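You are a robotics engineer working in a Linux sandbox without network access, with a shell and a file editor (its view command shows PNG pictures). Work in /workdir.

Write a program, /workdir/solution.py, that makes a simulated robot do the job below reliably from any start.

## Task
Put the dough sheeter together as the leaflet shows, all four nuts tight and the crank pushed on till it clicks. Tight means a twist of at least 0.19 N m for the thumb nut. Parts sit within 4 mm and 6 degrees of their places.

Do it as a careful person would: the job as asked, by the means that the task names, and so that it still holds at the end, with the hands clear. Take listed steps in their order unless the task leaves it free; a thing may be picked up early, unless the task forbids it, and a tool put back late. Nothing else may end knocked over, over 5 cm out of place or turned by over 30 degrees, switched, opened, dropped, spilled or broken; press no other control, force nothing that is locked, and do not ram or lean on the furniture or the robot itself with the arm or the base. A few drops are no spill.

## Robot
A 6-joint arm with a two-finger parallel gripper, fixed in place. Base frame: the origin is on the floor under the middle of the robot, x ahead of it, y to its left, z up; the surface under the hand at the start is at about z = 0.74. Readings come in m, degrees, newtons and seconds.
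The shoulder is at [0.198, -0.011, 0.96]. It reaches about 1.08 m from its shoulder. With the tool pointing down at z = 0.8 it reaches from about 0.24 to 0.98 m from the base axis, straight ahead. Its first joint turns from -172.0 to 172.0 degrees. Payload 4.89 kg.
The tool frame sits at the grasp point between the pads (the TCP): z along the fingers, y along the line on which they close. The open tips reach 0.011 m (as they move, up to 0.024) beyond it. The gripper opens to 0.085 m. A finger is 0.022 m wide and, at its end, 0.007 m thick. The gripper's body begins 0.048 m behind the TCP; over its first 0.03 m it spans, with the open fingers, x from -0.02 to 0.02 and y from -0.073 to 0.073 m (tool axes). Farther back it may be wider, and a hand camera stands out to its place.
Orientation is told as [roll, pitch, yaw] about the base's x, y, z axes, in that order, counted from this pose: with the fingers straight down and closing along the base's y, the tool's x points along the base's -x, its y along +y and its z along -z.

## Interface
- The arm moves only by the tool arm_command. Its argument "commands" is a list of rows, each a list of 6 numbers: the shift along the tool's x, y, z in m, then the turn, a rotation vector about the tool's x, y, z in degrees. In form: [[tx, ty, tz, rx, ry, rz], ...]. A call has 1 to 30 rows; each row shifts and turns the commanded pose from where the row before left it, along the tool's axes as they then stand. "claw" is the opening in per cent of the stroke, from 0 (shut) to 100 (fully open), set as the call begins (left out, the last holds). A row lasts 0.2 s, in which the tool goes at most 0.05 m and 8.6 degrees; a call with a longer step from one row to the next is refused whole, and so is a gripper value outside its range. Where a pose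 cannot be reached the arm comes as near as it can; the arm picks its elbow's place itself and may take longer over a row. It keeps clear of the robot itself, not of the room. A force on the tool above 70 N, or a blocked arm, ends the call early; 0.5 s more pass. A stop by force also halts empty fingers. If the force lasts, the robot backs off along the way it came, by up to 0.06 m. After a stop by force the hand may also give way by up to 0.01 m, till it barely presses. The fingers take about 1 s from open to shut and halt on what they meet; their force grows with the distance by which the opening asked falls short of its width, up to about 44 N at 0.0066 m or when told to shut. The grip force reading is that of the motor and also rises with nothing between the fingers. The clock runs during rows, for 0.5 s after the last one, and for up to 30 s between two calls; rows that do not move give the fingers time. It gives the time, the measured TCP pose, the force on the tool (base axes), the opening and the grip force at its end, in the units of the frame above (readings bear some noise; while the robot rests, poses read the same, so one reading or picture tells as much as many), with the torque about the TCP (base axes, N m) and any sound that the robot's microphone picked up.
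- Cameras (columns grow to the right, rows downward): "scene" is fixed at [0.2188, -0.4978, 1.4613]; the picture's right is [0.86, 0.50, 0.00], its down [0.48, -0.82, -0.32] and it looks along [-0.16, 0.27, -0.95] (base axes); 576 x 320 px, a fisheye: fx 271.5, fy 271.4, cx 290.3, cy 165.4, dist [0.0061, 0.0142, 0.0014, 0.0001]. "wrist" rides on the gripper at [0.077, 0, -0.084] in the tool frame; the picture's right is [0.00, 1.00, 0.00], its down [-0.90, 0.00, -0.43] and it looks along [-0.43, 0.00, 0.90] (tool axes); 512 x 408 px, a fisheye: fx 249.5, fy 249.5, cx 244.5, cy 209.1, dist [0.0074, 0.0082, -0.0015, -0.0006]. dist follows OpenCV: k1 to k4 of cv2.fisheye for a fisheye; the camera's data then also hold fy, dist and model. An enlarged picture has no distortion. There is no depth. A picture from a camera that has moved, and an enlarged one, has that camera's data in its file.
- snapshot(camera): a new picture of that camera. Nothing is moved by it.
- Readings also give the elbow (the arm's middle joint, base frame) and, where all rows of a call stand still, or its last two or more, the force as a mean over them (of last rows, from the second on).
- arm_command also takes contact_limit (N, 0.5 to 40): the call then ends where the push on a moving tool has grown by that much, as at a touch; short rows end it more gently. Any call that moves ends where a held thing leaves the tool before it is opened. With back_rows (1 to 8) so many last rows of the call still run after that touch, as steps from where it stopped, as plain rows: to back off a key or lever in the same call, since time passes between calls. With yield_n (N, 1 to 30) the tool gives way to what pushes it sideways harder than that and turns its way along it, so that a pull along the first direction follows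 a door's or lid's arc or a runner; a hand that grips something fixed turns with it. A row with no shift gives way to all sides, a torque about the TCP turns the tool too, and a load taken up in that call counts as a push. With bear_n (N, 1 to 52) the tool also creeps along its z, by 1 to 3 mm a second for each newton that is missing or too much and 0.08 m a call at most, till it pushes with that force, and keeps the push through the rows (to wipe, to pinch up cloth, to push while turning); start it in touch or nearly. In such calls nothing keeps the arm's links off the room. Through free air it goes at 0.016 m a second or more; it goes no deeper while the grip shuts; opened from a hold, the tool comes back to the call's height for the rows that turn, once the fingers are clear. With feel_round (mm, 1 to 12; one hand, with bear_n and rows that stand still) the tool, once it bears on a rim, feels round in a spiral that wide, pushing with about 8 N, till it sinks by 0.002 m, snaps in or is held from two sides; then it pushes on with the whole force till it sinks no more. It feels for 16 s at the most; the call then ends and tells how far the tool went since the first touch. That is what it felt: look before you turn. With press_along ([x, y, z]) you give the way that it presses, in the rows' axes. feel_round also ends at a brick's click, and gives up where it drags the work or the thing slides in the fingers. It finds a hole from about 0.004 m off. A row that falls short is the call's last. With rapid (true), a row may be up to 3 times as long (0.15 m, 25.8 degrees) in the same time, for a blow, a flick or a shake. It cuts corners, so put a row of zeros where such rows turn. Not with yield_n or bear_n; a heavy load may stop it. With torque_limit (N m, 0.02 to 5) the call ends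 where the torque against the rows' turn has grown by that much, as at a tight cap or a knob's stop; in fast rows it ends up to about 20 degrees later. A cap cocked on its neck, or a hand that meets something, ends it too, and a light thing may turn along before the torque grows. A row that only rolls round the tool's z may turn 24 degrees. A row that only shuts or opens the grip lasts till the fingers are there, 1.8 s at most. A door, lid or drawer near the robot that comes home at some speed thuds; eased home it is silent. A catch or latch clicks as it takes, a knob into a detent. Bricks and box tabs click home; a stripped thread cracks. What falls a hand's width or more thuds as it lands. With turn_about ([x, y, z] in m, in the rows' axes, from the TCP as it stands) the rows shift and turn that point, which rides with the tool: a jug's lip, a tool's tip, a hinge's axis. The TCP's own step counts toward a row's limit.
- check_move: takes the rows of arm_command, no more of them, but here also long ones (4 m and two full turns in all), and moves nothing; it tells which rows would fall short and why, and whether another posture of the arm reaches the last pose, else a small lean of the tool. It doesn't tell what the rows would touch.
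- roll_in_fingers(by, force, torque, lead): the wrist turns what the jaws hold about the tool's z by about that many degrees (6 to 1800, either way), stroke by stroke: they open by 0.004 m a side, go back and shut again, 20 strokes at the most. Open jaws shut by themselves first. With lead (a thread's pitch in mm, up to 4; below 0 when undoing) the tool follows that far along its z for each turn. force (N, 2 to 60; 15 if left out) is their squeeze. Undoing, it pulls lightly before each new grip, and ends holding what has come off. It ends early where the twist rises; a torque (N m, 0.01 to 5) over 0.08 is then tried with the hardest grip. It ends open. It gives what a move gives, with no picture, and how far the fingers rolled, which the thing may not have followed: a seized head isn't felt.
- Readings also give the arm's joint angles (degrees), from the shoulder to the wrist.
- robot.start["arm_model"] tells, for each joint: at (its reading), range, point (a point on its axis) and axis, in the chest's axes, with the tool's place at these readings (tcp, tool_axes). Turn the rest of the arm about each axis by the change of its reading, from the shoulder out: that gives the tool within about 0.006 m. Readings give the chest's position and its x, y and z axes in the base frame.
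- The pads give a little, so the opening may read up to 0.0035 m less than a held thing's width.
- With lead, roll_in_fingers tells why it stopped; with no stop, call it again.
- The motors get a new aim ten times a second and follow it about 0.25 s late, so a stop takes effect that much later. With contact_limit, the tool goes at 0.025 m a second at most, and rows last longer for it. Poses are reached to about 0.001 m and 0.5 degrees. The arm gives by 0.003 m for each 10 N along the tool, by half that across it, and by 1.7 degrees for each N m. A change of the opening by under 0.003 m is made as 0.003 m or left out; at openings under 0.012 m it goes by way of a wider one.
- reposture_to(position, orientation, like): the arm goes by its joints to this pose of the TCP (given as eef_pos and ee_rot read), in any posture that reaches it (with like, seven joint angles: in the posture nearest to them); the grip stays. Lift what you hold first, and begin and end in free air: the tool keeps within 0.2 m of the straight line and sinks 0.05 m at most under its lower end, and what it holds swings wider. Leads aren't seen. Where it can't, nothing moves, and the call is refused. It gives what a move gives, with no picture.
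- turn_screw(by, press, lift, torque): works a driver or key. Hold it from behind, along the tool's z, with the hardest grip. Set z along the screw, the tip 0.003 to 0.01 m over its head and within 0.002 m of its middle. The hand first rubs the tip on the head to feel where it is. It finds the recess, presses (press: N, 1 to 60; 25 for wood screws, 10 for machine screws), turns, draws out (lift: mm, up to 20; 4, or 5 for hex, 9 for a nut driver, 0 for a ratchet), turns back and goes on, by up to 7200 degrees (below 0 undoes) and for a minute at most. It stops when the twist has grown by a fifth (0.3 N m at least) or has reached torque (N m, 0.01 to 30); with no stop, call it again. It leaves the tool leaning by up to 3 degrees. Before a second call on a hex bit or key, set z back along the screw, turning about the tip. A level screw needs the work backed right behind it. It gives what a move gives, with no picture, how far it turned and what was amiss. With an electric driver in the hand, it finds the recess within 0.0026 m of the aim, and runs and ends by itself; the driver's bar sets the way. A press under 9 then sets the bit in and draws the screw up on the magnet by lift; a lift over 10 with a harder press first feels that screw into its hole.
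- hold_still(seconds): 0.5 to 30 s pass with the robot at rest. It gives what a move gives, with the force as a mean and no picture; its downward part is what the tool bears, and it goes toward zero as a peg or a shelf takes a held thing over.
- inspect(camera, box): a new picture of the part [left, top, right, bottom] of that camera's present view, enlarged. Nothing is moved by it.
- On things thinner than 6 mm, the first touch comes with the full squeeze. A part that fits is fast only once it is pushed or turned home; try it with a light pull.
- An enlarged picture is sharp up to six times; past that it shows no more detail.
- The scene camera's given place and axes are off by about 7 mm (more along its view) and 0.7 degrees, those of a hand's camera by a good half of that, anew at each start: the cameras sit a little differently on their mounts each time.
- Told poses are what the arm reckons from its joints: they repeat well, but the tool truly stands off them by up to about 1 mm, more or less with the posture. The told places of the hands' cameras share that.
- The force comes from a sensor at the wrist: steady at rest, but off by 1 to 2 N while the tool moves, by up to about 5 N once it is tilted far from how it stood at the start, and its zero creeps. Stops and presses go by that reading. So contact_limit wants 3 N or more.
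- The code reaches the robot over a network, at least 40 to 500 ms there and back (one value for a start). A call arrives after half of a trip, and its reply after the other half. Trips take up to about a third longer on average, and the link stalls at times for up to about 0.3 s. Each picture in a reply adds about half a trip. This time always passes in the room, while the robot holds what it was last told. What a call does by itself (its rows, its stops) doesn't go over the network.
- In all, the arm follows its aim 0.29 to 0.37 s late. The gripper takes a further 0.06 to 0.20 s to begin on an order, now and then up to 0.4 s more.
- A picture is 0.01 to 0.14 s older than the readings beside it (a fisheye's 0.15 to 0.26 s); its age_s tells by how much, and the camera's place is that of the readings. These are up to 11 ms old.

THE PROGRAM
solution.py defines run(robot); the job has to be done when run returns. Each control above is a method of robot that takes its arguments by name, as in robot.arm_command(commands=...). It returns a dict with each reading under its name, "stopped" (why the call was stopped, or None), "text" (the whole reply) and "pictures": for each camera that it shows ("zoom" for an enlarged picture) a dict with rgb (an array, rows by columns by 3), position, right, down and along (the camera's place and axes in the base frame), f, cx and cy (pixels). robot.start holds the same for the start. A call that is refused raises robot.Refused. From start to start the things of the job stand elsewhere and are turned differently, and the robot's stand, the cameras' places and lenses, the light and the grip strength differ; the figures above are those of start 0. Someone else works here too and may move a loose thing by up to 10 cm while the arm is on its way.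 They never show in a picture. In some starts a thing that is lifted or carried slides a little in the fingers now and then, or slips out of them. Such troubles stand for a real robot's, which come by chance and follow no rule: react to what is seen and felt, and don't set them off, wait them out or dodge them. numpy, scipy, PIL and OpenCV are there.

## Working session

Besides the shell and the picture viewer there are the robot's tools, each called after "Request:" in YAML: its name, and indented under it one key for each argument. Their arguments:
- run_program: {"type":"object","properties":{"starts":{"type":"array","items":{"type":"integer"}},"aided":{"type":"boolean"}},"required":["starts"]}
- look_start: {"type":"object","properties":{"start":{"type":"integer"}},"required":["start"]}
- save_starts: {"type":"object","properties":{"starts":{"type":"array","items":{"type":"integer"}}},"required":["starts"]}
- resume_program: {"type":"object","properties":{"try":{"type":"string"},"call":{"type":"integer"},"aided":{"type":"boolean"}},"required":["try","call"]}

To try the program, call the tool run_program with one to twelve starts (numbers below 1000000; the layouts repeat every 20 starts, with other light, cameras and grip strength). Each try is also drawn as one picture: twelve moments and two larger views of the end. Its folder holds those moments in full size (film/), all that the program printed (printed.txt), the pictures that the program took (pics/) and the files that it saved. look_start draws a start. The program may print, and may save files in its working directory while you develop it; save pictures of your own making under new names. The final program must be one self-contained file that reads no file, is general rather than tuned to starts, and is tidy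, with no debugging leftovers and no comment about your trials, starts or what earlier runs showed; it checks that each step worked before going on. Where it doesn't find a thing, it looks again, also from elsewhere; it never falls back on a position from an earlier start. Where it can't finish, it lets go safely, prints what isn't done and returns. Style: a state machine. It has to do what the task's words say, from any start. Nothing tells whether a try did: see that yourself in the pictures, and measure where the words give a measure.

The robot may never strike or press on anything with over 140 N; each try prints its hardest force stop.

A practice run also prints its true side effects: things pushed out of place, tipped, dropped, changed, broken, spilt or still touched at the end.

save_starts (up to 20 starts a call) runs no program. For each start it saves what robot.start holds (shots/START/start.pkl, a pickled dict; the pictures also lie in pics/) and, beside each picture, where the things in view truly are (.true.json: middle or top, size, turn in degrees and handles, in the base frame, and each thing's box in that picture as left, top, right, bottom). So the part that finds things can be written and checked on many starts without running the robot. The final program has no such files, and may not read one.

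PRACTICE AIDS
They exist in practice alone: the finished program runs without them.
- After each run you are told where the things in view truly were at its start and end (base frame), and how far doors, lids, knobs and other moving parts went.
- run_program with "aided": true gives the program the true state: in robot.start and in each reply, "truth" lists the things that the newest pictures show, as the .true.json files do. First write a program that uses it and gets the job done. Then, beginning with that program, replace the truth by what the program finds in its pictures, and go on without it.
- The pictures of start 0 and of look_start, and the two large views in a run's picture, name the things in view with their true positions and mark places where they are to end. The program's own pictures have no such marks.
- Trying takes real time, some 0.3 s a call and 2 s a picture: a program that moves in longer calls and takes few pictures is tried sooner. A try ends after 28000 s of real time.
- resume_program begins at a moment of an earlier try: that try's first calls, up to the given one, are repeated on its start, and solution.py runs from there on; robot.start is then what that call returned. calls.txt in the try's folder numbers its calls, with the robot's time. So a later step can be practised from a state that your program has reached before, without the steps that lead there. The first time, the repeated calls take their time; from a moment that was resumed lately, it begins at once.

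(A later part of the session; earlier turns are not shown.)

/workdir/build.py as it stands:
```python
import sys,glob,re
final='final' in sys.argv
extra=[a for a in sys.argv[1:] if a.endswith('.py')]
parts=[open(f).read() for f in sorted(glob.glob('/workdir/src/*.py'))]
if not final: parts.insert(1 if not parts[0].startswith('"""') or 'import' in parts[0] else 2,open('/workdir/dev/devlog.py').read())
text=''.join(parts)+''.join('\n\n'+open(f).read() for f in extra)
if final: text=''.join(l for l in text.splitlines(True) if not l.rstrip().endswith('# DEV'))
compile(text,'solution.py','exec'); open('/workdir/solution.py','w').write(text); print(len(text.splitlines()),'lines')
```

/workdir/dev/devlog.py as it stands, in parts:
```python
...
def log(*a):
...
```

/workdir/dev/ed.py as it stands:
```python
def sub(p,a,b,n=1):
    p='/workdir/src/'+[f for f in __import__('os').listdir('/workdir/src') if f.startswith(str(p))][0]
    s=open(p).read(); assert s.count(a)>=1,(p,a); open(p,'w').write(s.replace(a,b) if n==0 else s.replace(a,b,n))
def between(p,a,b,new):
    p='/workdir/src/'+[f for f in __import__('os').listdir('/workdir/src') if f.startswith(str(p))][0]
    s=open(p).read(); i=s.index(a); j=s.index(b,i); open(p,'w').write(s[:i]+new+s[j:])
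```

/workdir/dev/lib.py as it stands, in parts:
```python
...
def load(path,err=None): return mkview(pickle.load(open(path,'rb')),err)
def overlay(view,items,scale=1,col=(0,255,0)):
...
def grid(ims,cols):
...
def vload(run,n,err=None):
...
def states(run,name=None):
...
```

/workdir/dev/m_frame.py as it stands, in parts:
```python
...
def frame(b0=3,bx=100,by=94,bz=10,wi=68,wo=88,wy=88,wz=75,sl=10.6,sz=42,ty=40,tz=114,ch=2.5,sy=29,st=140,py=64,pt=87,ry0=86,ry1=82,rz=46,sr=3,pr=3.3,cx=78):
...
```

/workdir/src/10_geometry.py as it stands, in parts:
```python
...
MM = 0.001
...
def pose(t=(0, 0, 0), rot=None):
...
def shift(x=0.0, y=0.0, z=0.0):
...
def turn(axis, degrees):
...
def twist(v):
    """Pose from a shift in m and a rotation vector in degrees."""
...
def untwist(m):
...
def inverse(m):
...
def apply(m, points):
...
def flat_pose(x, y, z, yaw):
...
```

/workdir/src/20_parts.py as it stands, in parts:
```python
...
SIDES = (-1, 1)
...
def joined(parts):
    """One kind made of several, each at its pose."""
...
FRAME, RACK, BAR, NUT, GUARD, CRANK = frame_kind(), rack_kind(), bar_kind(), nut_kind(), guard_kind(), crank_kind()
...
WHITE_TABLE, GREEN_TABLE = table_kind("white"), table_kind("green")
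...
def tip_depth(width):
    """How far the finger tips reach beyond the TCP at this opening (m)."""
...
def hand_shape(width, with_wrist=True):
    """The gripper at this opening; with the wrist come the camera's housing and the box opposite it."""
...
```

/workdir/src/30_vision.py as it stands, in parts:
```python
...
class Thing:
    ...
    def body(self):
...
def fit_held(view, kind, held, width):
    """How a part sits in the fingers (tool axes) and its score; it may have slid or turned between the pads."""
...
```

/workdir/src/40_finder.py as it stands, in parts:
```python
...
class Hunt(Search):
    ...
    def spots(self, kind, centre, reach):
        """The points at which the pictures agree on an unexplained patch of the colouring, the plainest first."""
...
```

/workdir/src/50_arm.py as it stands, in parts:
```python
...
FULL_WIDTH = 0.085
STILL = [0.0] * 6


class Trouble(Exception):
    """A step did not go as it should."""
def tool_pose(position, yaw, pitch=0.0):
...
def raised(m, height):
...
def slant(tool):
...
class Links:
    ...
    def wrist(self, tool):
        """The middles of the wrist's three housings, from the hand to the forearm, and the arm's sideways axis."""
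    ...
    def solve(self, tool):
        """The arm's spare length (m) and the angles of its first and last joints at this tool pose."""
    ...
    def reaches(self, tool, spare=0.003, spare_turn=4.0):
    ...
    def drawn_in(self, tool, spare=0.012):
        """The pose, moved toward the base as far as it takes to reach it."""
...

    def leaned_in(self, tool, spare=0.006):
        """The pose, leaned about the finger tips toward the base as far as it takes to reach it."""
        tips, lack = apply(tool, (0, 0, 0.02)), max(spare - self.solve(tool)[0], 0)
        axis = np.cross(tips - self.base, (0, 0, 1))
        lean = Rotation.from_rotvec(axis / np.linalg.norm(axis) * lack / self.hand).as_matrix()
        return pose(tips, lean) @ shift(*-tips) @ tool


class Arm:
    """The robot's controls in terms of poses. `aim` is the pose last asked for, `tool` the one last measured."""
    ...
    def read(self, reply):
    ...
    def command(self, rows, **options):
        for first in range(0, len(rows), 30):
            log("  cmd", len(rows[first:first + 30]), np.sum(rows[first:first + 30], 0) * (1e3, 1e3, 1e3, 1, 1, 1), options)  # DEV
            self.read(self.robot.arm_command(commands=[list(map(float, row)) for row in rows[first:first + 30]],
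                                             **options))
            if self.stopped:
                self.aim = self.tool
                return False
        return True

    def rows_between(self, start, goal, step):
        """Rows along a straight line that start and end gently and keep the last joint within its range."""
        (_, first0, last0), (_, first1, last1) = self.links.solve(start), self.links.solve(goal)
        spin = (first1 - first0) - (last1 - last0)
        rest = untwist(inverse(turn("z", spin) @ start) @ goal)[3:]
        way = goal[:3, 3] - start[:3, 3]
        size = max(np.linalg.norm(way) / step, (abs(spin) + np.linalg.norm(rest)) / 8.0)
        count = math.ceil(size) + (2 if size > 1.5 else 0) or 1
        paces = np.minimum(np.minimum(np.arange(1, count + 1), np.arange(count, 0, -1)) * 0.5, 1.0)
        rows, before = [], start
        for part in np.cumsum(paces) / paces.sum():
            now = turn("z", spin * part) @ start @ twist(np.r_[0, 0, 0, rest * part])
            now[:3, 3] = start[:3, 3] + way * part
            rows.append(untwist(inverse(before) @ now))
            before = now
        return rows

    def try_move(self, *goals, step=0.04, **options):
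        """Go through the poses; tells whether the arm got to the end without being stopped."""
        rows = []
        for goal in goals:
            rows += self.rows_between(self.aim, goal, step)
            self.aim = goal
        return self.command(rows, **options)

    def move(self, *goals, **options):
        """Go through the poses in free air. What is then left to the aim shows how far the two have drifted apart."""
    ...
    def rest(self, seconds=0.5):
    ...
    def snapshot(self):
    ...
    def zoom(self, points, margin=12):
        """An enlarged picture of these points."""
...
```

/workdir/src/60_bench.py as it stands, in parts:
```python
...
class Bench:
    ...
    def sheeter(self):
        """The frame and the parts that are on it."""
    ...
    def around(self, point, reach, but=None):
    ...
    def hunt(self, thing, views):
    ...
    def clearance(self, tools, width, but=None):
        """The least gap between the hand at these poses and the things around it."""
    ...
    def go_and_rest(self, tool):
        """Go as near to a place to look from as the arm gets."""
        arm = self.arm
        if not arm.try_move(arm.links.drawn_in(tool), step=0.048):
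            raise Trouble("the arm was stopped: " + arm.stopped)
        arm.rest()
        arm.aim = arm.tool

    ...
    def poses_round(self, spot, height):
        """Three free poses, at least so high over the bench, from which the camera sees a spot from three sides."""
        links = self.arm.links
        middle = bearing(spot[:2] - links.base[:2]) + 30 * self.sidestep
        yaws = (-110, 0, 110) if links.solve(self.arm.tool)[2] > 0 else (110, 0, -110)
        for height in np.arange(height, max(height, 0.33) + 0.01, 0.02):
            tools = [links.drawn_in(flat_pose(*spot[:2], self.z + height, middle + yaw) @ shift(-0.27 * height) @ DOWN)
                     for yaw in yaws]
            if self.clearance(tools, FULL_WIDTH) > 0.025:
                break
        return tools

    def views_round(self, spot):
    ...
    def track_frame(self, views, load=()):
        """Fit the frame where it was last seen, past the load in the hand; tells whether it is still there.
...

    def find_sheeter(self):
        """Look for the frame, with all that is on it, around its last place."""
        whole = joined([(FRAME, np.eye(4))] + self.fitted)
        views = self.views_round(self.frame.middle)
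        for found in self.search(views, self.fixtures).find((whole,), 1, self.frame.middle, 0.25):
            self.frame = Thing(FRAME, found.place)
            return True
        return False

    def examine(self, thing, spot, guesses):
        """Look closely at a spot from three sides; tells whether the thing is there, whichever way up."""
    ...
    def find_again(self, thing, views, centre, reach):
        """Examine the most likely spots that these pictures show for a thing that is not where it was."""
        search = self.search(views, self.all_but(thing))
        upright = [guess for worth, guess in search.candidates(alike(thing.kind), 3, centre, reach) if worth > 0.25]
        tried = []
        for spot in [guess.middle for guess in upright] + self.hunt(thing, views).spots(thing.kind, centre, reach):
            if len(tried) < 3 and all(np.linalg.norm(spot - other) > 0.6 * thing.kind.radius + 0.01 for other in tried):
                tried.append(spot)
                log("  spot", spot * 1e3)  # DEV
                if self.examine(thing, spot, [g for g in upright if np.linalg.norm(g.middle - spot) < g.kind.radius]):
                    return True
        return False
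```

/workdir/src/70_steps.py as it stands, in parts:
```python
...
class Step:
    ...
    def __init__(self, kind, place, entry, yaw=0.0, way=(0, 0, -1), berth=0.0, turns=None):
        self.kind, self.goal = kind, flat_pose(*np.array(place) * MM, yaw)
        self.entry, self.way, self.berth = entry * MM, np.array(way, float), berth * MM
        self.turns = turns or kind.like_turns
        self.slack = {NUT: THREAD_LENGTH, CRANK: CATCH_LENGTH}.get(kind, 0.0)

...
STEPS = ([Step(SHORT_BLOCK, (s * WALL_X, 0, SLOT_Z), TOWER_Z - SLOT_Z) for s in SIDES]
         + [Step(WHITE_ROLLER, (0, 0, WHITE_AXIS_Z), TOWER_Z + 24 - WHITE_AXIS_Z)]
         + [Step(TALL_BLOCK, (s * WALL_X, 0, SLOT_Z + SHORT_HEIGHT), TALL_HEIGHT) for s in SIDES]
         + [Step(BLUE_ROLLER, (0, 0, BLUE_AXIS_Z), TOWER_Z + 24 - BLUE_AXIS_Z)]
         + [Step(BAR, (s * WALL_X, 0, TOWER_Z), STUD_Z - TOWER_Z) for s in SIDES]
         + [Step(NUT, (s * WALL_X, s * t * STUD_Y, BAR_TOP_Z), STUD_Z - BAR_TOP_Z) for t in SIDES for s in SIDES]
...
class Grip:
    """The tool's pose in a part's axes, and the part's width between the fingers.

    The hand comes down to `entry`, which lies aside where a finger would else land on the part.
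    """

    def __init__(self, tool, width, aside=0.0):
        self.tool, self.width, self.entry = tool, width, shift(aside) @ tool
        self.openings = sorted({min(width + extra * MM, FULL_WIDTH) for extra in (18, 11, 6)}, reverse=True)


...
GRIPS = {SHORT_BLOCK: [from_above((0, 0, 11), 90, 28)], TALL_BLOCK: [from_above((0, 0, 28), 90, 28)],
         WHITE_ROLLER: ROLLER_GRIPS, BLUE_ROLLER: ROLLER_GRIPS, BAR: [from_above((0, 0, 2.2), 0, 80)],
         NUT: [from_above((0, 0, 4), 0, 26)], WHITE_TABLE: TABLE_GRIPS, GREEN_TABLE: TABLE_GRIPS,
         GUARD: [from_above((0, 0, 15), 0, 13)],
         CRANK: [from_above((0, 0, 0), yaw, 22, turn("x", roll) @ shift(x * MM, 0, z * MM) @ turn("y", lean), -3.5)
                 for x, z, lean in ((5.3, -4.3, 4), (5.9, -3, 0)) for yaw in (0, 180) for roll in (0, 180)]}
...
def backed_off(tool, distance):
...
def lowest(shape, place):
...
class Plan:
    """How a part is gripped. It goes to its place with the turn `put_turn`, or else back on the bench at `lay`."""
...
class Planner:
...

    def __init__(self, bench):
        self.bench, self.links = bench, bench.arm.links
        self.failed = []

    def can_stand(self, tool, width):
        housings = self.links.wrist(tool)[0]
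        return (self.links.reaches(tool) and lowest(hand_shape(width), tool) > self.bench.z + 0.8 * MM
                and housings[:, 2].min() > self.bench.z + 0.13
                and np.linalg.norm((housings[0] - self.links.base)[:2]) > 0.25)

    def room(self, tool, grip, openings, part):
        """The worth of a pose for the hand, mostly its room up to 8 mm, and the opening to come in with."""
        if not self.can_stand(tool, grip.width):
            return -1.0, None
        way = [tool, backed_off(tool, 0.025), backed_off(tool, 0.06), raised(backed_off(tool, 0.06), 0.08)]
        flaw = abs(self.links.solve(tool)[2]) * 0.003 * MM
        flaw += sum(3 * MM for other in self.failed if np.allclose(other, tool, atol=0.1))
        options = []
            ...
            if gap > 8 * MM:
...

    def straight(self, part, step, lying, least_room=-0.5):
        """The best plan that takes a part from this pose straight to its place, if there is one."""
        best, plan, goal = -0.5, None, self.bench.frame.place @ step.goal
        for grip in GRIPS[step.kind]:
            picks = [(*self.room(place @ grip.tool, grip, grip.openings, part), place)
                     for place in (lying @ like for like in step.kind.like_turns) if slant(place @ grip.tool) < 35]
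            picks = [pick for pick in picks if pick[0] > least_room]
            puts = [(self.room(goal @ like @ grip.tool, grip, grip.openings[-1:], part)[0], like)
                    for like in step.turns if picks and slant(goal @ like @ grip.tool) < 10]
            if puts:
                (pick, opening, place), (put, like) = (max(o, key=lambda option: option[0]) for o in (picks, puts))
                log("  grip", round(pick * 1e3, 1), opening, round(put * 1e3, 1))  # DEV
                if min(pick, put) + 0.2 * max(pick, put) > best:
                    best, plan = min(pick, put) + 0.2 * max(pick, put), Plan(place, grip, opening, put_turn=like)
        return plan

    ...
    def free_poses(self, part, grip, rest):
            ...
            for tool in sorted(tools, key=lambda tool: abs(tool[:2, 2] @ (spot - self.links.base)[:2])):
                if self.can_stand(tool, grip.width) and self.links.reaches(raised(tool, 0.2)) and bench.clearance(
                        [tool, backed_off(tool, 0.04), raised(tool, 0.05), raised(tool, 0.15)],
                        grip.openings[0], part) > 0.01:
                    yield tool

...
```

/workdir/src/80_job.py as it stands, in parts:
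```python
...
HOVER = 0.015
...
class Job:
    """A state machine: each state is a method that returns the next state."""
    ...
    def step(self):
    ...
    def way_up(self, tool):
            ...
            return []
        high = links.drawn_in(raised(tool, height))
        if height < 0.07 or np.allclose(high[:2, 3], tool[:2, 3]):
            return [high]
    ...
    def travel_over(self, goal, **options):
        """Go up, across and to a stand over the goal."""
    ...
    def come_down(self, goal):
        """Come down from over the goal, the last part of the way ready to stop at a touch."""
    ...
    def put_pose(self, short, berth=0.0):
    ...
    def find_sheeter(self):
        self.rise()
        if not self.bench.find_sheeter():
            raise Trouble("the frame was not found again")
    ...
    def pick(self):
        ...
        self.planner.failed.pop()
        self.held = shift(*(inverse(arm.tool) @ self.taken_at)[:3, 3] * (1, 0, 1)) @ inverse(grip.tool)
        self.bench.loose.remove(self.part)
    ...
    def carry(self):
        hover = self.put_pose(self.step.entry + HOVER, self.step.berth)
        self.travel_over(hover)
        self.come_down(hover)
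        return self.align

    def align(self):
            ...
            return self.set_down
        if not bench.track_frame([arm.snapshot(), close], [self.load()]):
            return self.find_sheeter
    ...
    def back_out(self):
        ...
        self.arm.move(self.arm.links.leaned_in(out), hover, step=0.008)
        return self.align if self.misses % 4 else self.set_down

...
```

```bash
cd /workdir && cat > dev/x4.py <<'E'
def run(robot):
    arm=Arm(robot); L=arm.links
    def check(goals):
        rows=[untwist(inverse(a)@b).tolist() for a,b in zip([arm.tool]+goals,goals)]
        return robot.check_move(commands=rows)
    mid=tool_pose((0.2,-0.55,1.0),-90)
    g=flat_pose(-0.0116,-0.5218,0.74,52.5)@turn('z',180)@GRIPS[GUARD][0].tool
    log(check([mid])); log(check([mid,g])['text'])
    for x,y in ((-0.0116,-0.5218),(-0.05,-0.55),(0.03,-0.44),(-0.08,-0.62)):
      for d in range(-150,181,30):
        out=[]
        for lean in (5,10,20,30,40,50):
            tips=np.array([x,y,0.752]); ax=np.cross((0,0,1),(math.cos(math.radians(d)),math.sin(math.radians(d)),0))
            t=pose(tips,Rotation.from_rotvec(ax*lean,degrees=True).as_matrix())@shift(*-tips)@tool_pose((x,y,0.776),-110)
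            out.append(''.join('-' if 'would fall short' in check([mid,raised(t,h)]) else '#' for h in (0,0.08,0.18))+f'{L.solve(t)[1]:.0f}')
        log(x,y,d,*out)
E
python3 build.py dev/x4.py
```

```text
2002 lines
```

Request:
run_program:
  starts: [32]

```text
start 32: the program ran to its end; ended at 124 s after 866 calls; force stops 0; side effects: none; picture: runs/026_start32/film.png
truly, at the start (base frame, m): sheeter frame middle [0.383, -0.435, 0.811], turned -135.0 degrees; short bearing block middle [0.339, -0.248, 0.752], turned -156.0 degrees; tall bearing block middle [0.521, -0.36, 0.763], turned -50.0 degrees; clamp bar middle [0.6, -0.383, 0.751], turned -2.0 degrees; short bearing block middle [0.117, -0.528, 0.752], turned 100.0 degrees; tall bearing block middle [0.201, -0.401, 0.763], turned -32.0 degrees; clamp bar middle [0.201, -0.49, 0.751], turned -153.0 degrees; white roller middle [0.55, -0.094, 0.771], turned -35.0 degrees; blue roller middle [0.478, -0.051, 0.771], turned -35.0 degrees; green dough table middle [0.692, -0.192, 0.753], turned -38.0 degrees; white dough table middle [0.243, -0.694, 0.753], turned -79.0 degrees; thumb nut middle [0.578, -0.228, 0.749], turned 19.0 degrees; thumb nut middle [0.479, -0.258, 0.749], turned 92.0 degrees; thumb nut middle [0.404, -0.605, 0.749], turned 74.0 degrees; thumb nut middle [0.07, -0.695, 0.749], turned -124.0 degrees; sheeter crank middle [0.276, -0.301, 0.751], turned -41.0 degrees
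truly, at the end (base frame, m): sheeter frame middle [0.383, -0.435, 0.811], turned -135.0 degrees; short bearing block middle [0.339, -0.248, 0.752], turned -156.0 degrees; tall bearing block middle [0.521, -0.36, 0.763], turned -50.0 degrees; clamp bar middle [0.6, -0.383, 0.751], turned -2.0 degrees; short bearing block middle [0.117, -0.528, 0.752], turned 100.0 degrees; tall bearing block middle [0.201, -0.401, 0.763], turned -32.0 degrees; clamp bar middle [0.201, -0.49, 0.751], turned -153.0 degrees; white roller middle [0.55, -0.094, 0.771], turned -35.0 degrees; blue roller middle [0.478, -0.051, 0.771], turned -35.0 degrees; green dough table middle [0.692, -0.192, 0.753], turned -38.0 degrees; white dough table middle [0.243, -0.694, 0.753], turned -79.0 degrees; thumb nut middle [0.578, -0.228, 0.749], turned 19.0 degrees; thumb nut middle [0.479, -0.258, 0.749], turned 92.0 degrees; thumb nut middle [0.404, -0.605, 0.749], turned 74.0 degrees; thumb nut middle [0.07, -0.695, 0.749], turned -124.0 degrees; sheeter crank middle [0.276, -0.301, 0.751], turned -41.0 degrees
```

```bash
cd /workdir && cat runs/026_start32/log.txt | cut -c1-400
```

```text
   #0 t=0.0 [0.4559, -0.1116, 1.0574] [0.1, 0.0, 0.1] F [0.0, 0.0, 0.0] M [0.0, 0.0, 0.0] w 0.0852 0.0 q6 -34.8
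{'stopped': None, 'text': 'every row is in reach', 'every row is in reach': '', 'pictures': {}}
would fall short: row 2 (row 2: the arm would meet the robot's body; short by 0.053 m and 6.0 degrees; no clear posture reaches the last pose from here; it does with the tool turned by [9.0, 12.0, 0.0] degrees about the base axes)
-0.0116 -0.5218 -150 --#-114 ----116 ----118 ----120 ----122 ----123
-0.0116 -0.5218 -120 --#-113 --#-113 ----114 #---114 #---114 ###-115
-0.0116 -0.5218 -90 --#-112 #-#-111 ##--109 ###-108 ###-107 ###-106
-0.0116 -0.5218 -60 --#-111 ###-109 ###-105 ###-103 ###-100 ###-99
-0.0116 -0.5218 -30 --#-110 ###-108 ###-103 ###-99 ###-95 ###-93
-0.0116 -0.5218 0 -##-110 ###-108 ###-103 ###-98 ###-94 ###-90
-0.0116 -0.5218 30 -##-111 -##-109 ###-105 ###-102 ###-98 ###-94
-0.0116 -0.5218 60 -##-112 -##-112 -##-111 ##--110 ##--109 -#--108
-0.0116 -0.5218 90 --#-114 -##-115 ----117 ----120 ----124 ----127
-0.0116 -0.5218 120 --#-115 ----117 ----122 ----127 ----132 ----137
-0.0116 -0.5218 150 ----115 ----118 ----123 ----128 ----133 ----137
-0.0116 -0.5218 180 ----115 ----117 ----122 ----125 ----128 ----131
-0.05 -0.55 -150 ----116 ----118 ----120 ----122 ----123 ----125
-0.05 -0.55 -120 ----115 ----116 ----116 #---116 ##--116 ###-116
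-0.05 -0.55 -90 ----114 ----113 #---112 ###-110 ###-109 ###-108
-0.05 -0.55 -60 ----113 #---111 ###-108 ###-105 ###-103 ###-101
-0.05 -0.55 -30 --#-113 #-#-110 ###-106 ###-102 ###-99 ###-96
-0.05 -0.55 0 --#-113 #-#-111 ###-106 ###-102 ###-98 ###-94
-0.05 -0.55 30 --#-114 --#-112 ###-109 ###-105 ###-102 ###-99
-0.05 -0.55 60 ----115 --#-115 --#-114 --#-114 #---113 #---112
-0.05 -0.55 90 ----116 ----117 ----120 ----123 ----126 ----129
-0.05 -0.55 120 ----117 ----119 ----124 ----129 ----133 ----138
-0.05 -0.55 150 ----118 ----120 ----125 ----130 ----134 ----137
-0.05 -0.55 180 ----117 ----119 ----123 ----127 ----130 ----132
0.03 -0.44 -150 -##-113 ----115 ----118 ----121 ----123 ----124
0.03 -0.44 -120 -##-112 -##-112 --#-113 ----114 ----114 #---114
0.03 -0.44 -90 -##-110 -##-109 ###-108 ###-107 ###-105 ###-105
0.03 -0.44 -60 ###-109 ###-107 ###-103 ###-100 ###-98 ###-96
0.03 -0.44 -30 ###-109 ###-106 ###-100 ###-96 ###-92 ###-89
0.03 -0.44 0 ###-109 ###-106 ###-100 ###-94 ###-89 ###-85
0.03 -0.44 30 ##--110 ###-107 ###-103 ###-98 ###-93 ###-88
0.03 -0.44 60 #---111 ----111 ----109 --#-108 ###-106 -##-104
0.03 -0.44 90 ----113 ----114 ----117 ----121 ----126 ----132
0.03 -0.44 120 ----114 ----117 ----123 ----130 ----137 ----144
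0.03 -0.44 150 ----115 ----118 ----125 ----131 ----136 ----141
0.03 -0.44 180 ----114 ----117 ----122 ----127 ----131 ----134
-0.08 -0.62 -150 ----116 ----117 ----119 ----121 ----122 ----123
-0.08 -0.62 -120 ----115 #---115 #---116 ##--116 ###-116 ###-116
-0.08 -0.62 -90 #---114 #---113 ###-112 ###-111 ###-110 ###-109
-0.08 -0.62 -60 #---113 ##--112 ###-109 ###-106 ###-104 ###-102
-0.08 -0.62 -30 #---113 ##--111 ###-107 ###-103 ###-100 ###-98
-0.08 -0.62 0 #---113 ##--111 ###-107 ###-103 ###-100 ###-97
-0.08 -0.62 30 #---114 #---112 ##--109 ###-107 ###-104 ###-101
-0.08 -0.62 60 ----115 ----114 ----114 #---114 #---113 #---112
-0.08 -0.62 90 ----116 ----117 ----119 ----121 ----124 ----126
-0.08 -0.62 120 ----117 ----119 ----122 ----126 ----130 ----134
-0.08 -0.62 150 ----117 ----119 ----123 ----127 ----131 ----134
-0.08 -0.62 180 ----117 ----119 ----122 ----125 ----128 ----130
```

```bash
cd /workdir && python3 - <<'E'
exec(open('/workdir/dev/ed.py').read())
sub(50,'''STILL = [0.0] * 6
''','''STILL = [0.0] * 6
FREE_SWING = -104.0  # with the first joint beyond this angle the forearm can meet the robot's own body
''')
sub(50,'''    def leaned_in(self''','''    def at_ease(self, tool):
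        """The nearest pose that is well within reach and clear of the robot's body."""
        swing = turn("z", max(FREE_SWING - self.solve(tool)[1], 0))
        return self.drawn_in(pose(self.base + apply(swing, tool[:3, 3] - self.base), tool[:3, :3]))

    def leaned_in(self''')
sub(50,'''    def rows_between(self, start, goal, step):''','''    def rows_between(self, start, goal, step, turn_step=8.0):''')
sub(50,'''np.linalg.norm(rest)) / 8.0)''','''np.linalg.norm(rest)) / turn_step)''')
sub(50,'''            rows.append(untwist(inverse(before) @ now))
            before = now
        return rows
''','''            rows.append(untwist(inverse(before) @ now).tolist())
            before = now
        return rows

    def rows_through(self, goals, *steps):
        return [row for start, goal in zip((self.aim, *goals), goals) for row in self.rows_between(start, goal, *steps)]

    def can_move(self, *goals):
        """Whether the arm would get through the poses, as the robot itself reckons."""
        return "would fall short" not in self.robot.check_move(commands=self.rows_through(goals, 0.3, 45))["text"]
''')
sub(50,'''        rows = []
        for goal in goals:
            rows += self.rows_between(self.aim, goal, step)
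            self.aim = goal
        return self.command(rows, **options)''','''        rows = self.rows_through(goals, step)
        self.aim = goals[-1]
        return self.command(rows, **options)''')
sub(50,'''            self.read(self.robot.arm_command(commands=[list(map(float, row)) for row in rows[first:first + 30]],
                                             **options))''','''            self.read(self.robot.arm_command(commands=rows[first:first + 30], **options))''')
sub(60,'''arm.try_move(arm.links.drawn_in(tool), step=0.048)''','''arm.try_move(arm.links.at_ease(tool), step=0.048)''')
sub(60,'''tools = [links.drawn_in(flat_pose(''','''tools = [links.at_ease(flat_pose(''')
sub(80,'''        high = links.drawn_in(raised(tool, height))
        if height < 0.07 or np.allclose(high[:2, 3], tool[:2, 3]):''','''        high = links.at_ease(raised(tool, height))
        if height < 0.07 or np.allclose(high[:2, 3], tool[:2, 3]):''')
sub(80,'''[:3, 3] * (1, 0, 1)) @ inverse(grip.tool)''','''[:3, 3] * (1, 0, 1)) @ grip.held''')
sub(70,'''    The hand comes down to `entry`, which lies aside where a finger would else land on the part.
    """

    def __init__(self, tool, width, aside=0.0):
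        self.tool, self.width, self.entry = tool, width, shift(aside) @ tool
        self.openings = sorted({min(width + extra * MM, FULL_WIDTH) for extra in (18, 11, 6)}, reverse=True)
''','''    The hand comes down to `entry`, which lies aside where a finger would else land on the part. It may be tipped
    sideways by `tip`; the part then follows the pads as they close, and comes to sit at `held` (tool axes).
    """

    def __init__(self, tool, width, aside=0.0, tip=0.0):
        tips, lift = tip_depth(width), (width / 2 + 0.01) * abs(math.sin(math.radians(tip)))
        self.tool = tool @ shift(z=tips - lift) @ turn("x", tip) @ shift(z=-tips)
        self.width, self.aside, self.entry = width, aside, shift(aside) @ self.tool
        self.held = shift(z=lift) @ inverse(tool)
        self.openings = sorted({min(width + extra * MM, FULL_WIDTH) for extra in (18, 11, 6)}, reverse=True)

    def tipped(self):
        """This grip with the hand tipped more and more, as long as both pads still meet the part."""
        return [Grip(self.tool, self.width, self.aside, side * tip) for tip in (5, 9, 13, 17) for side in SIDES
                if self.width * math.sin(math.radians(tip)) < 6 * MM]
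''')
between(70,'''    def __init__(self, bench):
        self.bench, self.links''','''    def room(self''','''    def __init__(self, bench):
        self.bench, self.links = bench, bench.arm.links
        self.failed = []

    def can_stand(self, tool, width):
        links, housings = self.links, self.links.wrist(tool)[0]
        return (links.reaches(tool) and lowest(hand_shape(width), tool) > self.bench.z + 0.8 * MM
                and housings[:, 2].min() > self.bench.z + 0.13
                and np.linalg.norm((housings[0] - links.base)[:2]) > 0.25
                and (links.solve(tool)[1] > FREE_SWING or self.clears_body(tool)))

    def clears_body(self, tool):
        """Ask the robot whether it gets down to a pose near its own body, with a little to spare."""
        nearer = shift(*-4 * MM * self.links.wrist(tool)[1]) @ tool
        return self.bench.arm.can_move(self.links.at_ease(raised(tool, 0.18)), raised(nearer, 0.08), nearer)

''')
sub(70,'''        best, plan, goal = -0.5, None, self.bench.frame.place @ step.goal
        for grip in GRIPS[step.kind]:
            picks = [(*self.room(place @ grip.tool, grip, grip.openings, part), place)
                     for place in (lying @ like for like in step.kind.like_turns) if slant(place @ grip.tool) < 35]
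            picks = [pick for pick in picks if pick[0] > least_room]
''','''        best, plan, goal = -0.5, None, self.bench.frame.place @ step.goal
        for grip in GRIPS[step.kind]:
            ways = [(self.within_reach(grip, lying @ like), lying @ like) for like in step.kind.like_turns
                    if slant(lying @ like @ grip.tool) < 35]
            picks = [(*self.room(place @ way.tool, way, way.openings, part), place, way) for way, place in ways if way]
            picks = [pick for pick in picks if pick[0] > least_room]
''')
sub(70,'''                (pick, opening, place), (put, like) = (max(o, key=lambda option: option[0]) for o in (picks, puts))''','''                (pick, opening, place, way), (put, like) = (max(o, key=lambda entry: entry[0]) for o in (picks, puts))''')
sub(70,'''Plan(place, grip, opening, put_turn=like)''','''Plan(place, way, opening, put_turn=like)''')
sub(70,'''    def straight(self''','''    def within_reach(self, grip, place):
        """The grip for a part at this pose, tipped as little as it takes for the arm to get there, or None."""
        if self.can_stand(place @ grip.tool, grip.width):
            return grip
        if self.links.reaches(self.links.at_ease(place @ grip.tool)):
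            return next((way for way in grip.tipped() if self.can_stand(place @ way.tool, grip.width)), None)
        return None

    def straight(self''')
E
./lc.sh 024_start20 356 385 170
```

```text
== carry white dough table call 356
== align white dough table call 358
p95  held raw 0.67 [0.33 -0.56 -0.07 -0.05 -0.32 0.23]
 held 0.67 [0.33 -0.56 -0.07 -0.05 -0.32 0.23]
p96  frame 0.59 [-0.14 2.52 -0.84 0.08 -0.14 0.12]
== insert white dough table call 363
 #364 t=1328.9 [0.3423, -0.4216, 0.8581] [-0.3, 0.6, -44.8] F [-0.3, 1.0, -2.0] w 0.0059 29.5 q6 -26.5 CONTACT row 6
== check_depth white dough table call 364
 at [1.19 -1.87 9.47 -0.36 -0.22 -0.19] [-0.3 1. -2. ]
p97  held raw 0.71 [0.19 0. -0.06 0.4 0.18 0.08]
 held 0.71 [0.19 0. -0.06 0.4 0.18 0.08]
== feel_round white dough table call 366
 #367 t=1350.2 [0.3412, -0.4205, 0.8492] [0.0, 0.4, -47.6] F [2.1, -2.7, 3.6] w 0.0068 30.2 q6 -23.8  the tool went since the first touch: [-0.0009, 0.0008, -0.0008]
== check_depth white dough table call 367
 at [1.76 -0.79 0.53 -0.34 -0.32 -3.07] [2.1 -2.7 3.6]
== check_part white dough table call 368
p98  placed white dough table 0.8 [0.68 -2.28 1.92 0.27 0.03 -0.85]
== look_around white dough table call 371
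p99 p100 p101  spot [365.31 -366.85 814.76]
p102 
```

```bash
cd /workdir && for d in runs/02[24]_start*; do echo -n "$d "; awk '/^== align white dough/{f=1} f&&/^  frame/{printf "%s | ",$0} f&&/^  placed/{print; exit}' $d/log.txt | sed 's/  */ /g; s/white dough table//' | cut -c1-150; echo; done | grep -v '^$'; cat > dev/t13.py <<'E'
exec(open('/workdir/dev/lib.py').read())
run=sys.argv[1]; ims=[]
for job,name,N in states(run,'align'):
    if job.step.kind.name.startswith(sys.argv[2]):
        b=job.bench; close=vload(run,N['pic']); wide=vload(run,N['pic']+1)
        job.held,_=fit_held(close,job.part.kind,job.held,job.plan.grip.width); job.arm.tool=close.tool
        for v,k in ((close,1.1),(wide,1.55)):
            v.occluders+= [t.body for t in b.sheeter[1:]]+[job.load().body]
            v.rgb=(255*(v.rgb/255.)**0.8).astype(np.uint8)
            ims.append(overlay(v,[b.frame.body],k))
        break
cv2.imwrite('/workdir/pics/m.png',grid(ims,2))
E
python3 dev/t13.py 024_start20 "white dough"
```

```text
runs/022_start11  frame 0.55 [-0.1 0.79 -0.02 0.12 -0.06 0.93] | placed  0.84 [-0.72 -0.01 0.2 0.45 -0.07 -0.46]
runs/022_start14 
runs/022_start16  frame 0.67 [-1.41 2.32 0.11 0.02 -0.19 0.15] | placed  0.82 [ 1.39 -1.64 0.64 0.19 0.23 -0.2 ]
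runs/022_start18  frame 0.72 [-0.92 1.61 0.86 0.16 -0.09 0. ] | placed  0.87 [ 1.52 -1.39 -0.6 0.44 0.24 -0.11]
runs/022_start5  frame 0.6 [ 0.62 -0.77 -0.56 0. -0.08 -0.29] | placed  0.78 [ 0.57 0.14 1.89 0.33 -0.07 0.19]
runs/022_start8  frame 0.59 [ 0.65 -0.81 1.27 0.03 -0.09 -0.46] | placed  0.74 [-0.35 0.36 0.21 0.07 -0.2 0.03]
runs/024_start20  frame 0.59 [-0.14 2.52 -0.84 0.08 -0.14 0.12] | placed  0.8 [ 0.68 -2.28 1.92 0.27 0.03 -0.85]
runs/024_start21  frame 0.61 [ 0.85 -0.03 1.04 0.06 -0.1 0.45] | placed  0.76 [-0.49 0.1 -0.37 0.39 0.11 0.03]
runs/024_start23  frame 0.61 [ 0.13 1.23 0.05 0.08 -0.06 0.64] | placed  0.82 [-0.22 -0.38 0.59 0.25 -0.12 -0.49]
runs/024_start24  frame 0.7 [ 0.91 1.56 0.38 0.08 0.02 -0.29] | placed  0.77 [-0.31 -1.04 -0.37 0.72 -0.07 0.11]
runs/024_start26  frame 0.54 [ 0.88 2.06 0.14 0.18 -0.05 0.12] | placed  0.83 [-0.44 -0.77 0.23 0.32 -0.11 -0.09]
runs/024_start27  frame 0.52 [ 0.53 -0.22 0.89 -0.02 -0.22 0.25] | placed  0.82 [-0.28 0.12 -0.26 0.65 -0.08 -0.16]
runs/024_start29  frame 0.57 [ 0.29 0.33 -0.91 0.07 0.03 0.29] | placed  0.73 [ 0.32 0.45 0.95 0.66 -0.36 -0.3 ]
runs/024_start30  frame 0.6 [ 1.31 2.39 0.06 0.12 -0.04 -0.25] | placed  0.82 [-0.84 -1.62 0.65 0.34 -0.1 0.25]
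runs/024_start32  frame 0.63 [ 1.25 2.57 -0.76 0.11 -0.04 -0.63] | placed  0.81 [-0.44 -2.75 0.79 0.65 -0.15 0.61]
runs/024_start35  frame 0.69 [-0.35 -0. 1.77 0.02 -0.3 0.18] | placed  0.79 [ 0.35 -0.26 -1.07 0.57 0.07 -0.04]
runs/024_start37  frame 0.74 [-0.57 1.96 0.11 0.09 -0.15 0.28] | placed  0.75 [ 0.06 -1.58 0.34 0.29 0.25 -0.31]
runs/024_start39  frame 0.62 [ 1.1 2.36 -0.2 0.08 -0.04 -0.45] | placed  0.73 [ 0.02 -2.28 0.22 0.4 -0.19 0.4 ]
```

View /workdir/pics/m.png

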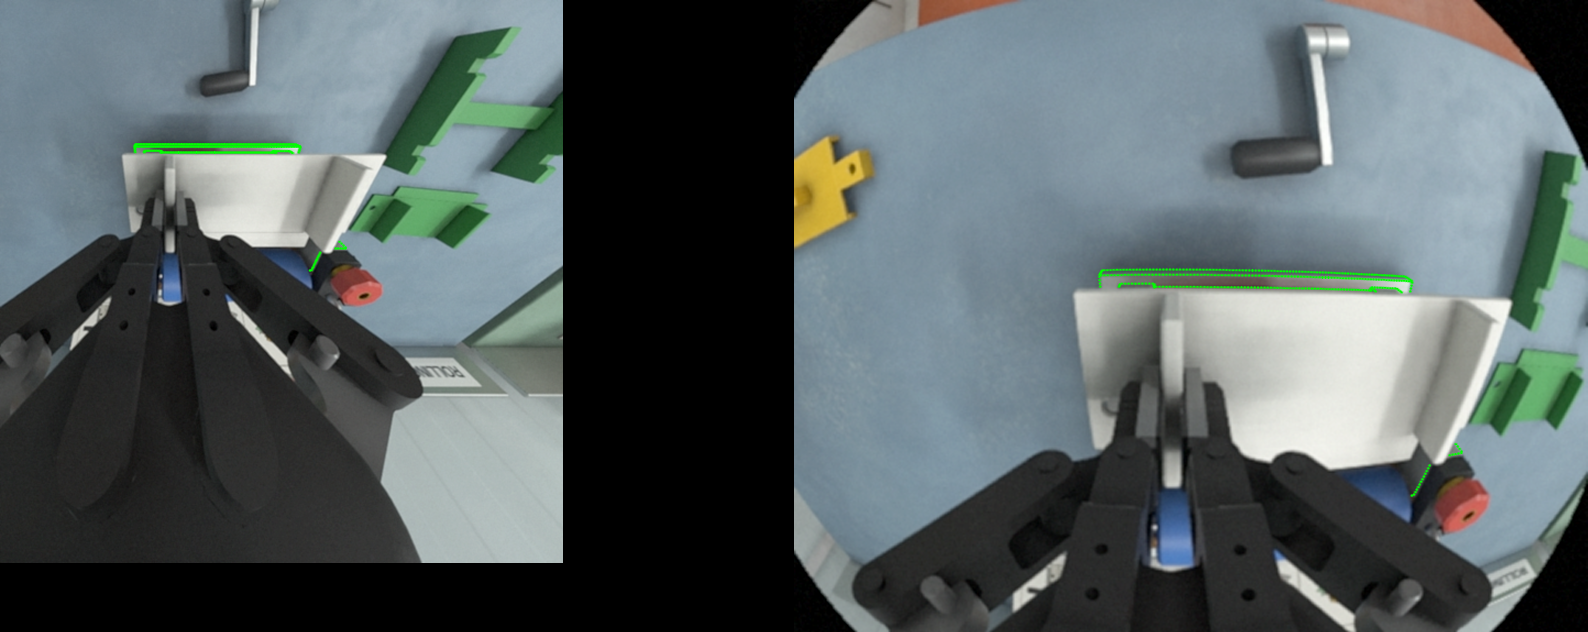

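```bash
cd /workdir && ./lc.sh 024_start20 371 481 150 | grep -v "^ *held\|^ #" | head -70
```

```text
p98  placed white dough table 0.8 [0.68 -2.28 1.92 0.27 0.03 -0.85]
== look_around white dough table call 371
p99 p100 p101  spot [365.31 -366.85 814.76]
p102 p103 p104  identify 44 
 white dough table 0.35 -40 (388.7 -389.6 813.2 | 44.8 tilt 169.4) 
 white dough table 0.32 -69 (373.2 -373.1 821.1 | -135.6 tilt 166.2) 
 white dough table 0.33 -72 (374.4 -375.0 782.9 | 44.4 tilt 117.4)
p105 p106 p107 p108 p109  spot [1033.08 -420.28 854.76]
p110 p111 p112  identify 9
 spot [413.08 -1036.28 894.76]
p113 p114 p115  identify 0
 spot [245.08 -1036.28 854.76]
p116 p117 p118  identify 0
 TROUBLE the white dough table was not found
== recover white dough table call 432
== look_around white dough table call 433
p119 p120 p121  spot [361.31 -370.85 814.76]
p122 p123 p124  identify 43 
 white dough table 0.69 508 (389.7 -389.8 818.1 | -135.7 tilt 0.3) 
 white dough table 0.43 32 (389.7 -389.6 815.6 | 44.5 tilt 168.2) 
 white dough table 0.26 -140 (373.6 -373.9 824.2 | -134.9 tilt 169.3)
== approach white dough table call 452
p125  track white dough table 0.70 [-0.28 0.13 -0.07 0. 
p126  track white dough table 0.65 [0.15 -0.17 -0.37 0. 
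== pick white dough table call 458
 gripped 0.0059 [-0.54 0.13 -0.33 -0. -0.1 -0.08]
== carry white dough table call 461
== align white dough table call 463
p127  held raw 0.7 [0.09 -0.26 0.48 0.05 0.2 0.03]
p128  frame 0.55 [1.1 0.42 2.2 -0.11 0.02 -0.05]
== insert white dough table call 468
== check_depth white dough table call 469
 at [-0.37 -1.1 9.02 0.24 -0.05 -0.14] [-0.2 0.7 -0.8]
p129  held raw 0.69 [0.21 -0.12 0.17 0.01 -0.07 -0.07]
== back_out white dough table call 471
== align white dough table call 472
p130  held raw 0.69 [0.02 0.01 -0.07 -0.07 -0.11 -0.05]
p131  frame 0.59 [-0.1 -2.72 -0.26 0.13 0.05 0.42]
== insert white dough table call 476
== check_depth white dough table call 477
 at [-0.08 0.34 -0.35 0.49 -0.24 -0.05] [-1.2 2.5 7.6]
== check_part white dough table call 478
p132 
```

```bash
cd /workdir && for r in 021_start2 021_start13 022_start16 024_start23; do echo "== $r"; grep -B9 -A22 "TROUBLE.*left the tool" runs/$r/log.txt | grep "^  cmd\|^   #\|identify\|^    [a-z]\|^== \(carry\|pick\)\|gripped" | sed 's/F \[[^]]*\] M \[[^]]*\]//; s/  */ /g' | cut -c1-150 | head -8; grep -A60 "TROUBLE.*left the tool" runs/$r/log.txt | grep -A1 -m1 identify | tail -1; done
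```

```text
== 021_start2
 cmd 5 [0. 0. 0. 0. 0. 0.] {'claw': 0.0}
 #394 t=1267.3 [0.8112, -0.305, 0.7734] [-0.1, 0.1, -41.5] w 0.0059 29.1 q6 9.9 mean force: [0.13, 0.2, 1.1]
 gripped 0.0059 [-0.1 0.81 -0.32 0.1 0.1 -0.08]
 cmd 5 [ 0.01 -0.01 -20. 0. 0. 0. ] {}
 #395 t=1269.1 [0.8108, -0.3053, 0.7928] [-0.2, 0.1, -41.5] w 0.0059 28.5 q6 9.9
== carry green dough table call 395
 cmd 20 [ 81.84 -231.33 -157.96 0.15 0.06 -85.4 ] {}
 #396 t=1272.6 [0.7548, -0.4444, 0.9515] [0.4, -0.1, 6.2] w 0.0 24.1 q6 -48.3 heard: thud stopped in row 15: the held thing left the tool; the command
    green dough table 0.70 559 (779.1 -335.1 740.6 | 79.6 tilt 0.2) 
== 021_start13
== pick short block call 65
 cmd 15 [-0.39 0.03 49.52 -0.03 -0.06 0.02] {'contact_limit': 6}
 #66 t=131.2 [0.2754, -0.3602, 0.7733] [-0.1, 0.2, -20.2] w 0.0464 0.1 q6 -57.4
 cmd 5 [0. 0. 0. 0. 0. 0.] {'claw': 0.0}
 #67 t=133.5 [0.2754, -0.3601, 0.7733] [-0.1, 0.2, -20.2] w 0.0279 43.5 q6 -57.3 mean force: [0.11, -0.43, 0.48]
 gripped 0.0279 [ 0.23 -0.19 0.03 0.1 0.2 0.09]
 cmd 5 [ 0.02 -0.01 -20. 0. 0. 0. ] {}
 #68 t=135.3 [0.2754, -0.3597, 0.7935] [-0.1, 0.2, -20.2] w 0.0 17.5 q6 -57.4 stopped in row 5: the held thing left the tool; the commanded pose is no
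    short block 0.74 521 (274.6 -360.4 739.5 | 69.8 tilt 0.2) 
== 022_start16
 cmd 5 [0. 0. 0. 0. 0. 0.] {'claw': 0.0}
 #67 t=115.8 [0.3746, -0.3804, 0.7733] [0.1, -0.1, -34.6] w 0.028 44.1 q6 -31.7 mean force: [0.38, 0.06, 0.47]
 gripped 0.028 [ 0.49 0.66 0.68 -0.1 -0.1 0.24]
 cmd 5 [ -0.01 0.02 -20. 0. 0. 0. ] {}
 #68 t=117.6 [0.3746, -0.3799, 0.7936] [0.1, -0.1, -34.6] w 0.028 43.6 q6 -31.7
== carry short block call 68
 cmd 14 [-138.73 35.63 -151.33 0.11 0.12 20.31] {}
 #69 t=119.1 [0.3743, -0.38, 0.8784] [0.1, -0.2, -34.6] w 0.0 34.9 q6 -31.7 stopped in row 4: the held thing left the tool; the commanded pose is now 
    short block 0.70 440 (377.4 -379.7 740.1 | 59.0 tilt 0.4) 
== 024_start23
 cmd 5 [0. 0. 0. 0. 0. 0.] {'claw': 0.0}
 #194 t=352.4 [0.6852, -0.3332, 0.7538] [-0.1, 0.1, -166.4] w 0.08 34.2 q6 127.4 mean force: [1.02, -0.52, 0.89]
 gripped 0.08 [-0.04 -0.46 -0.56 0.1 0.1 0.07]
 cmd 5 [ 0. 0. -20. 0. 0. 0.] {}
 #195 t=354.1 [0.6856, -0.3329, 0.7738] [-0.1, 0.0, -166.4] w 0.08 34.4 q6 127.4
== carry clamp bar call 195
 cmd 14 [-113.34 -44.26 -161.01 0.39 -0.16 -38.12] {}
 #196 t=356.4 [0.685, -0.3335, 0.9299] [-0.2, 0.2, -166.4] w 0.004 1.2 q6 127.3 heard: thud stopped in row 7: the held thing left the tool; the comman
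    clamp bar 0.61 182 (686.9 -329.3 739.4 | -143.9 tilt 1.9) 
```

```bash
cd /workdir && python3 - <<'E'
exec(open('/workdir/dev/ed.py').read())
sub(70,'''        if self.can_stand(place @ grip.tool, grip.width):
            return grip
        if self.links.reaches(self.links.at_ease(place @ grip.tool)):
            return next((way for way in grip.tipped() if self.can_stand(place @ way.tool, grip.width)), None)
        return None
''','''        at_limit = not np.allclose(self.links.at_ease(place @ grip.tool), place @ grip.tool)
        ways = [grip] + (grip.tipped() if at_limit else [])
        return next((way for way in ways if self.can_stand(place @ way.tool, grip.width)), None)
''')
sub(70,'''                if self.can_stand(tool, grip.width) and self.links.reaches(raised(tool, 0.2)) and bench.clearance(
                        [tool, backed_off(tool, 0.04), raised(tool, 0.05), raised(tool, 0.15)],
                        grip.openings[0], part) > 0.01:
                    yield tool''','''                way = [tool, backed_off(tool, 0.04), raised(tool, 0.05), raised(tool, 0.15)]
                if (self.links.solve(tool)[1] > FREE_SWING and self.links.reaches(raised(tool, 0.2))
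                        and self.can_stand(tool, grip.width) and bench.clearance(way, grip.openings[0], part) > 0.01):
                    yield tool''')
sub(70,'''        self.slack = {NUT''','''        self.hides_frame = kind in (WHITE_TABLE, GREEN_TABLE)
        self.slack = {NUT''')
sub(80,'''        hover = self.put_pose(self.step.entry + HOVER, self.step.berth)
        self.travel_over(hover)
        self.come_down(hover)
        return self.align
''','''        """Bring the part over its place. If it hides the frame from there, see the frame past it on the way."""
        arm, hover = self.arm, self.put_pose(self.step.entry + HOVER, self.step.berth)
        if self.step.hides_frame:
            self.travel_over(hover @ shift(-0.06))
            arm.rest()
            if not self.bench.track_frame([arm.zoom(self.bench.frame.corners, 0)], [self.load()]):
                return self.find_sheeter
            hover = self.put_pose(self.step.entry + HOVER, self.step.berth)
        self.travel_over(hover)
        self.come_down(hover)
        return self.align
''')
sub(80,'''        if not bench.track_frame([arm.snapshot(), close], [self.load()]):''','''        if not step.hides_frame and not bench.track_frame([arm.snapshot(), close], [self.load()]):''')
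sub(80,'''        return self.align if self.misses % 4 else self.set_down''','''        return self.carry if self.misses % 4 else self.set_down''')
sub(80,'''        if not self.bench.find_sheeter():''','''        if not self.bench.find_sheeter(self.part.kind, self.held):''')
sub(60,'''    def find_sheeter(self):
        """Look for the frame, with all that is on it, around its last place."""
        whole = joined([(FRAME, np.eye(4))] + self.fitted)
        views = self.views_round(self.frame.middle)
''','''    def find_sheeter(self, load, held):
        """Look for the frame, with all that is on it, around its last place and past the load in the hand."""
        whole = joined([(FRAME, np.eye(4))] + self.fitted)
        views = self.views_round(self.frame.middle)
        for view in views:
            view.occluders.append((load.shape, view.tool @ held))
''')
sub(60,'''        tried = []
        for spot in [guess.middle for guess in upright] + self.hunt(thing, views).spots(thing.kind, centre, reach):
            if len(tried) < 3 and all(np.linalg.norm(spot - other) > 0.6 * thing.kind.radius + 0.01 for other in tried):
                tried.append(spot)
                log("  spot", spot * 1e3)  # DEV
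                if self.examine(thing, spot, [g for g in upright if np.linalg.norm(g.middle - spot) < g.kind.radius]):
                    return True
        return False''','''        spots = [spot for spot in self.hunt(thing, views).spots(thing.kind, centre, reach)
                 if spot[2] < self.z + 0.06 or self.around(spot, thing.kind.radius, thing)]
        tried = []
        for spot in [guess.middle for guess in upright] + spots:
            if len(tried) < 3 and all(np.linalg.norm(spot - other) > 0.6 * thing.kind.radius + 0.01 for other in tried):
                tried.append(spot)
                log("  spot", spot * 1e3)  # DEV
                guesses = [g for g in upright + [thing] if np.linalg.norm(g.middle - spot) < g.kind.radius + 0.01]
                if self.examine(thing, spot, guesses):
                    return True
        return False''')
E
grep -n "check_move\|can_move\|mkbench" -r dev/*.py | head; cat > dev/x5.py <<'E'
def run(robot):
    """drop harness: each part of a chosen subset is dropped once during its lift"""
    import random, zlib
    rnd = random.Random(zlib.crc32(repr(robot.start["eef_pos"]).encode() + robot.start["pictures"]["wrist"]["rgb"].tobytes()))
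    class Faulty(Job):
        dropped = set()
        def carry(self):
            i = STEPS.index(self.step)
            if i in DROPS and i not in self.dropped:
                self.dropped.add(i)
                h = rnd.uniform(0.04, 0.14)
                log("  INJECT drop", self.step.kind.name, round(h, 3))
                self.arm.move(self.arm.links.drawn_in(raised(self.arm.aim, h)), step=0.035)
                d = rnd.uniform(0, 6.28)
                self.arm.try_move(self.arm.links.drawn_in(shift(0.012 * math.cos(d), 0.012 * math.sin(d), 0.03) @ self.arm.aim @ twist([0, 0, 0, rnd.gauss(0, 6), rnd.gauss(0, 6), 0])), step=0.035, claw=100.0)
                raise Trouble("the held thing left the tool")
            return Job.carry(self)
        def tighten(self):
            if STEPS.index(self.step) > 8 and False: return self.check_part
            return Job.tighten(self)
    job = Faulty(robot); job.todo = [STEPS[i] for i in TODO]
    job.run()
TODO = (0, 1, 2, 3, 4, 5, 6, 7, 8, 12, 13, 14, 15)
DROPS = (1, 2, 3, 5, 6, 8, 12, 14, 15)
E
python3 build.py dev/x5.py; python3 dev/undefined.py | grep -v "unused local"
```

```text
dev/t5.py:4:def mkbench(s):
dev/t5.py:13:    b=mkbench(s); pl=Planner(b); out=f'{s}: '; t0=time.time()
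dev/x4.py:5:        return robot.check_move(commands=rows)
2055 lines
unused globals {'run', 'dev_restore'}
unknown attrs {'dropped', 'astype'}
unused attrs {'persistent_id', 'misfits', 'fit', 'dev_restore', 'share', 'worth', 'ends', 'persistent_load', 'moved'}
```

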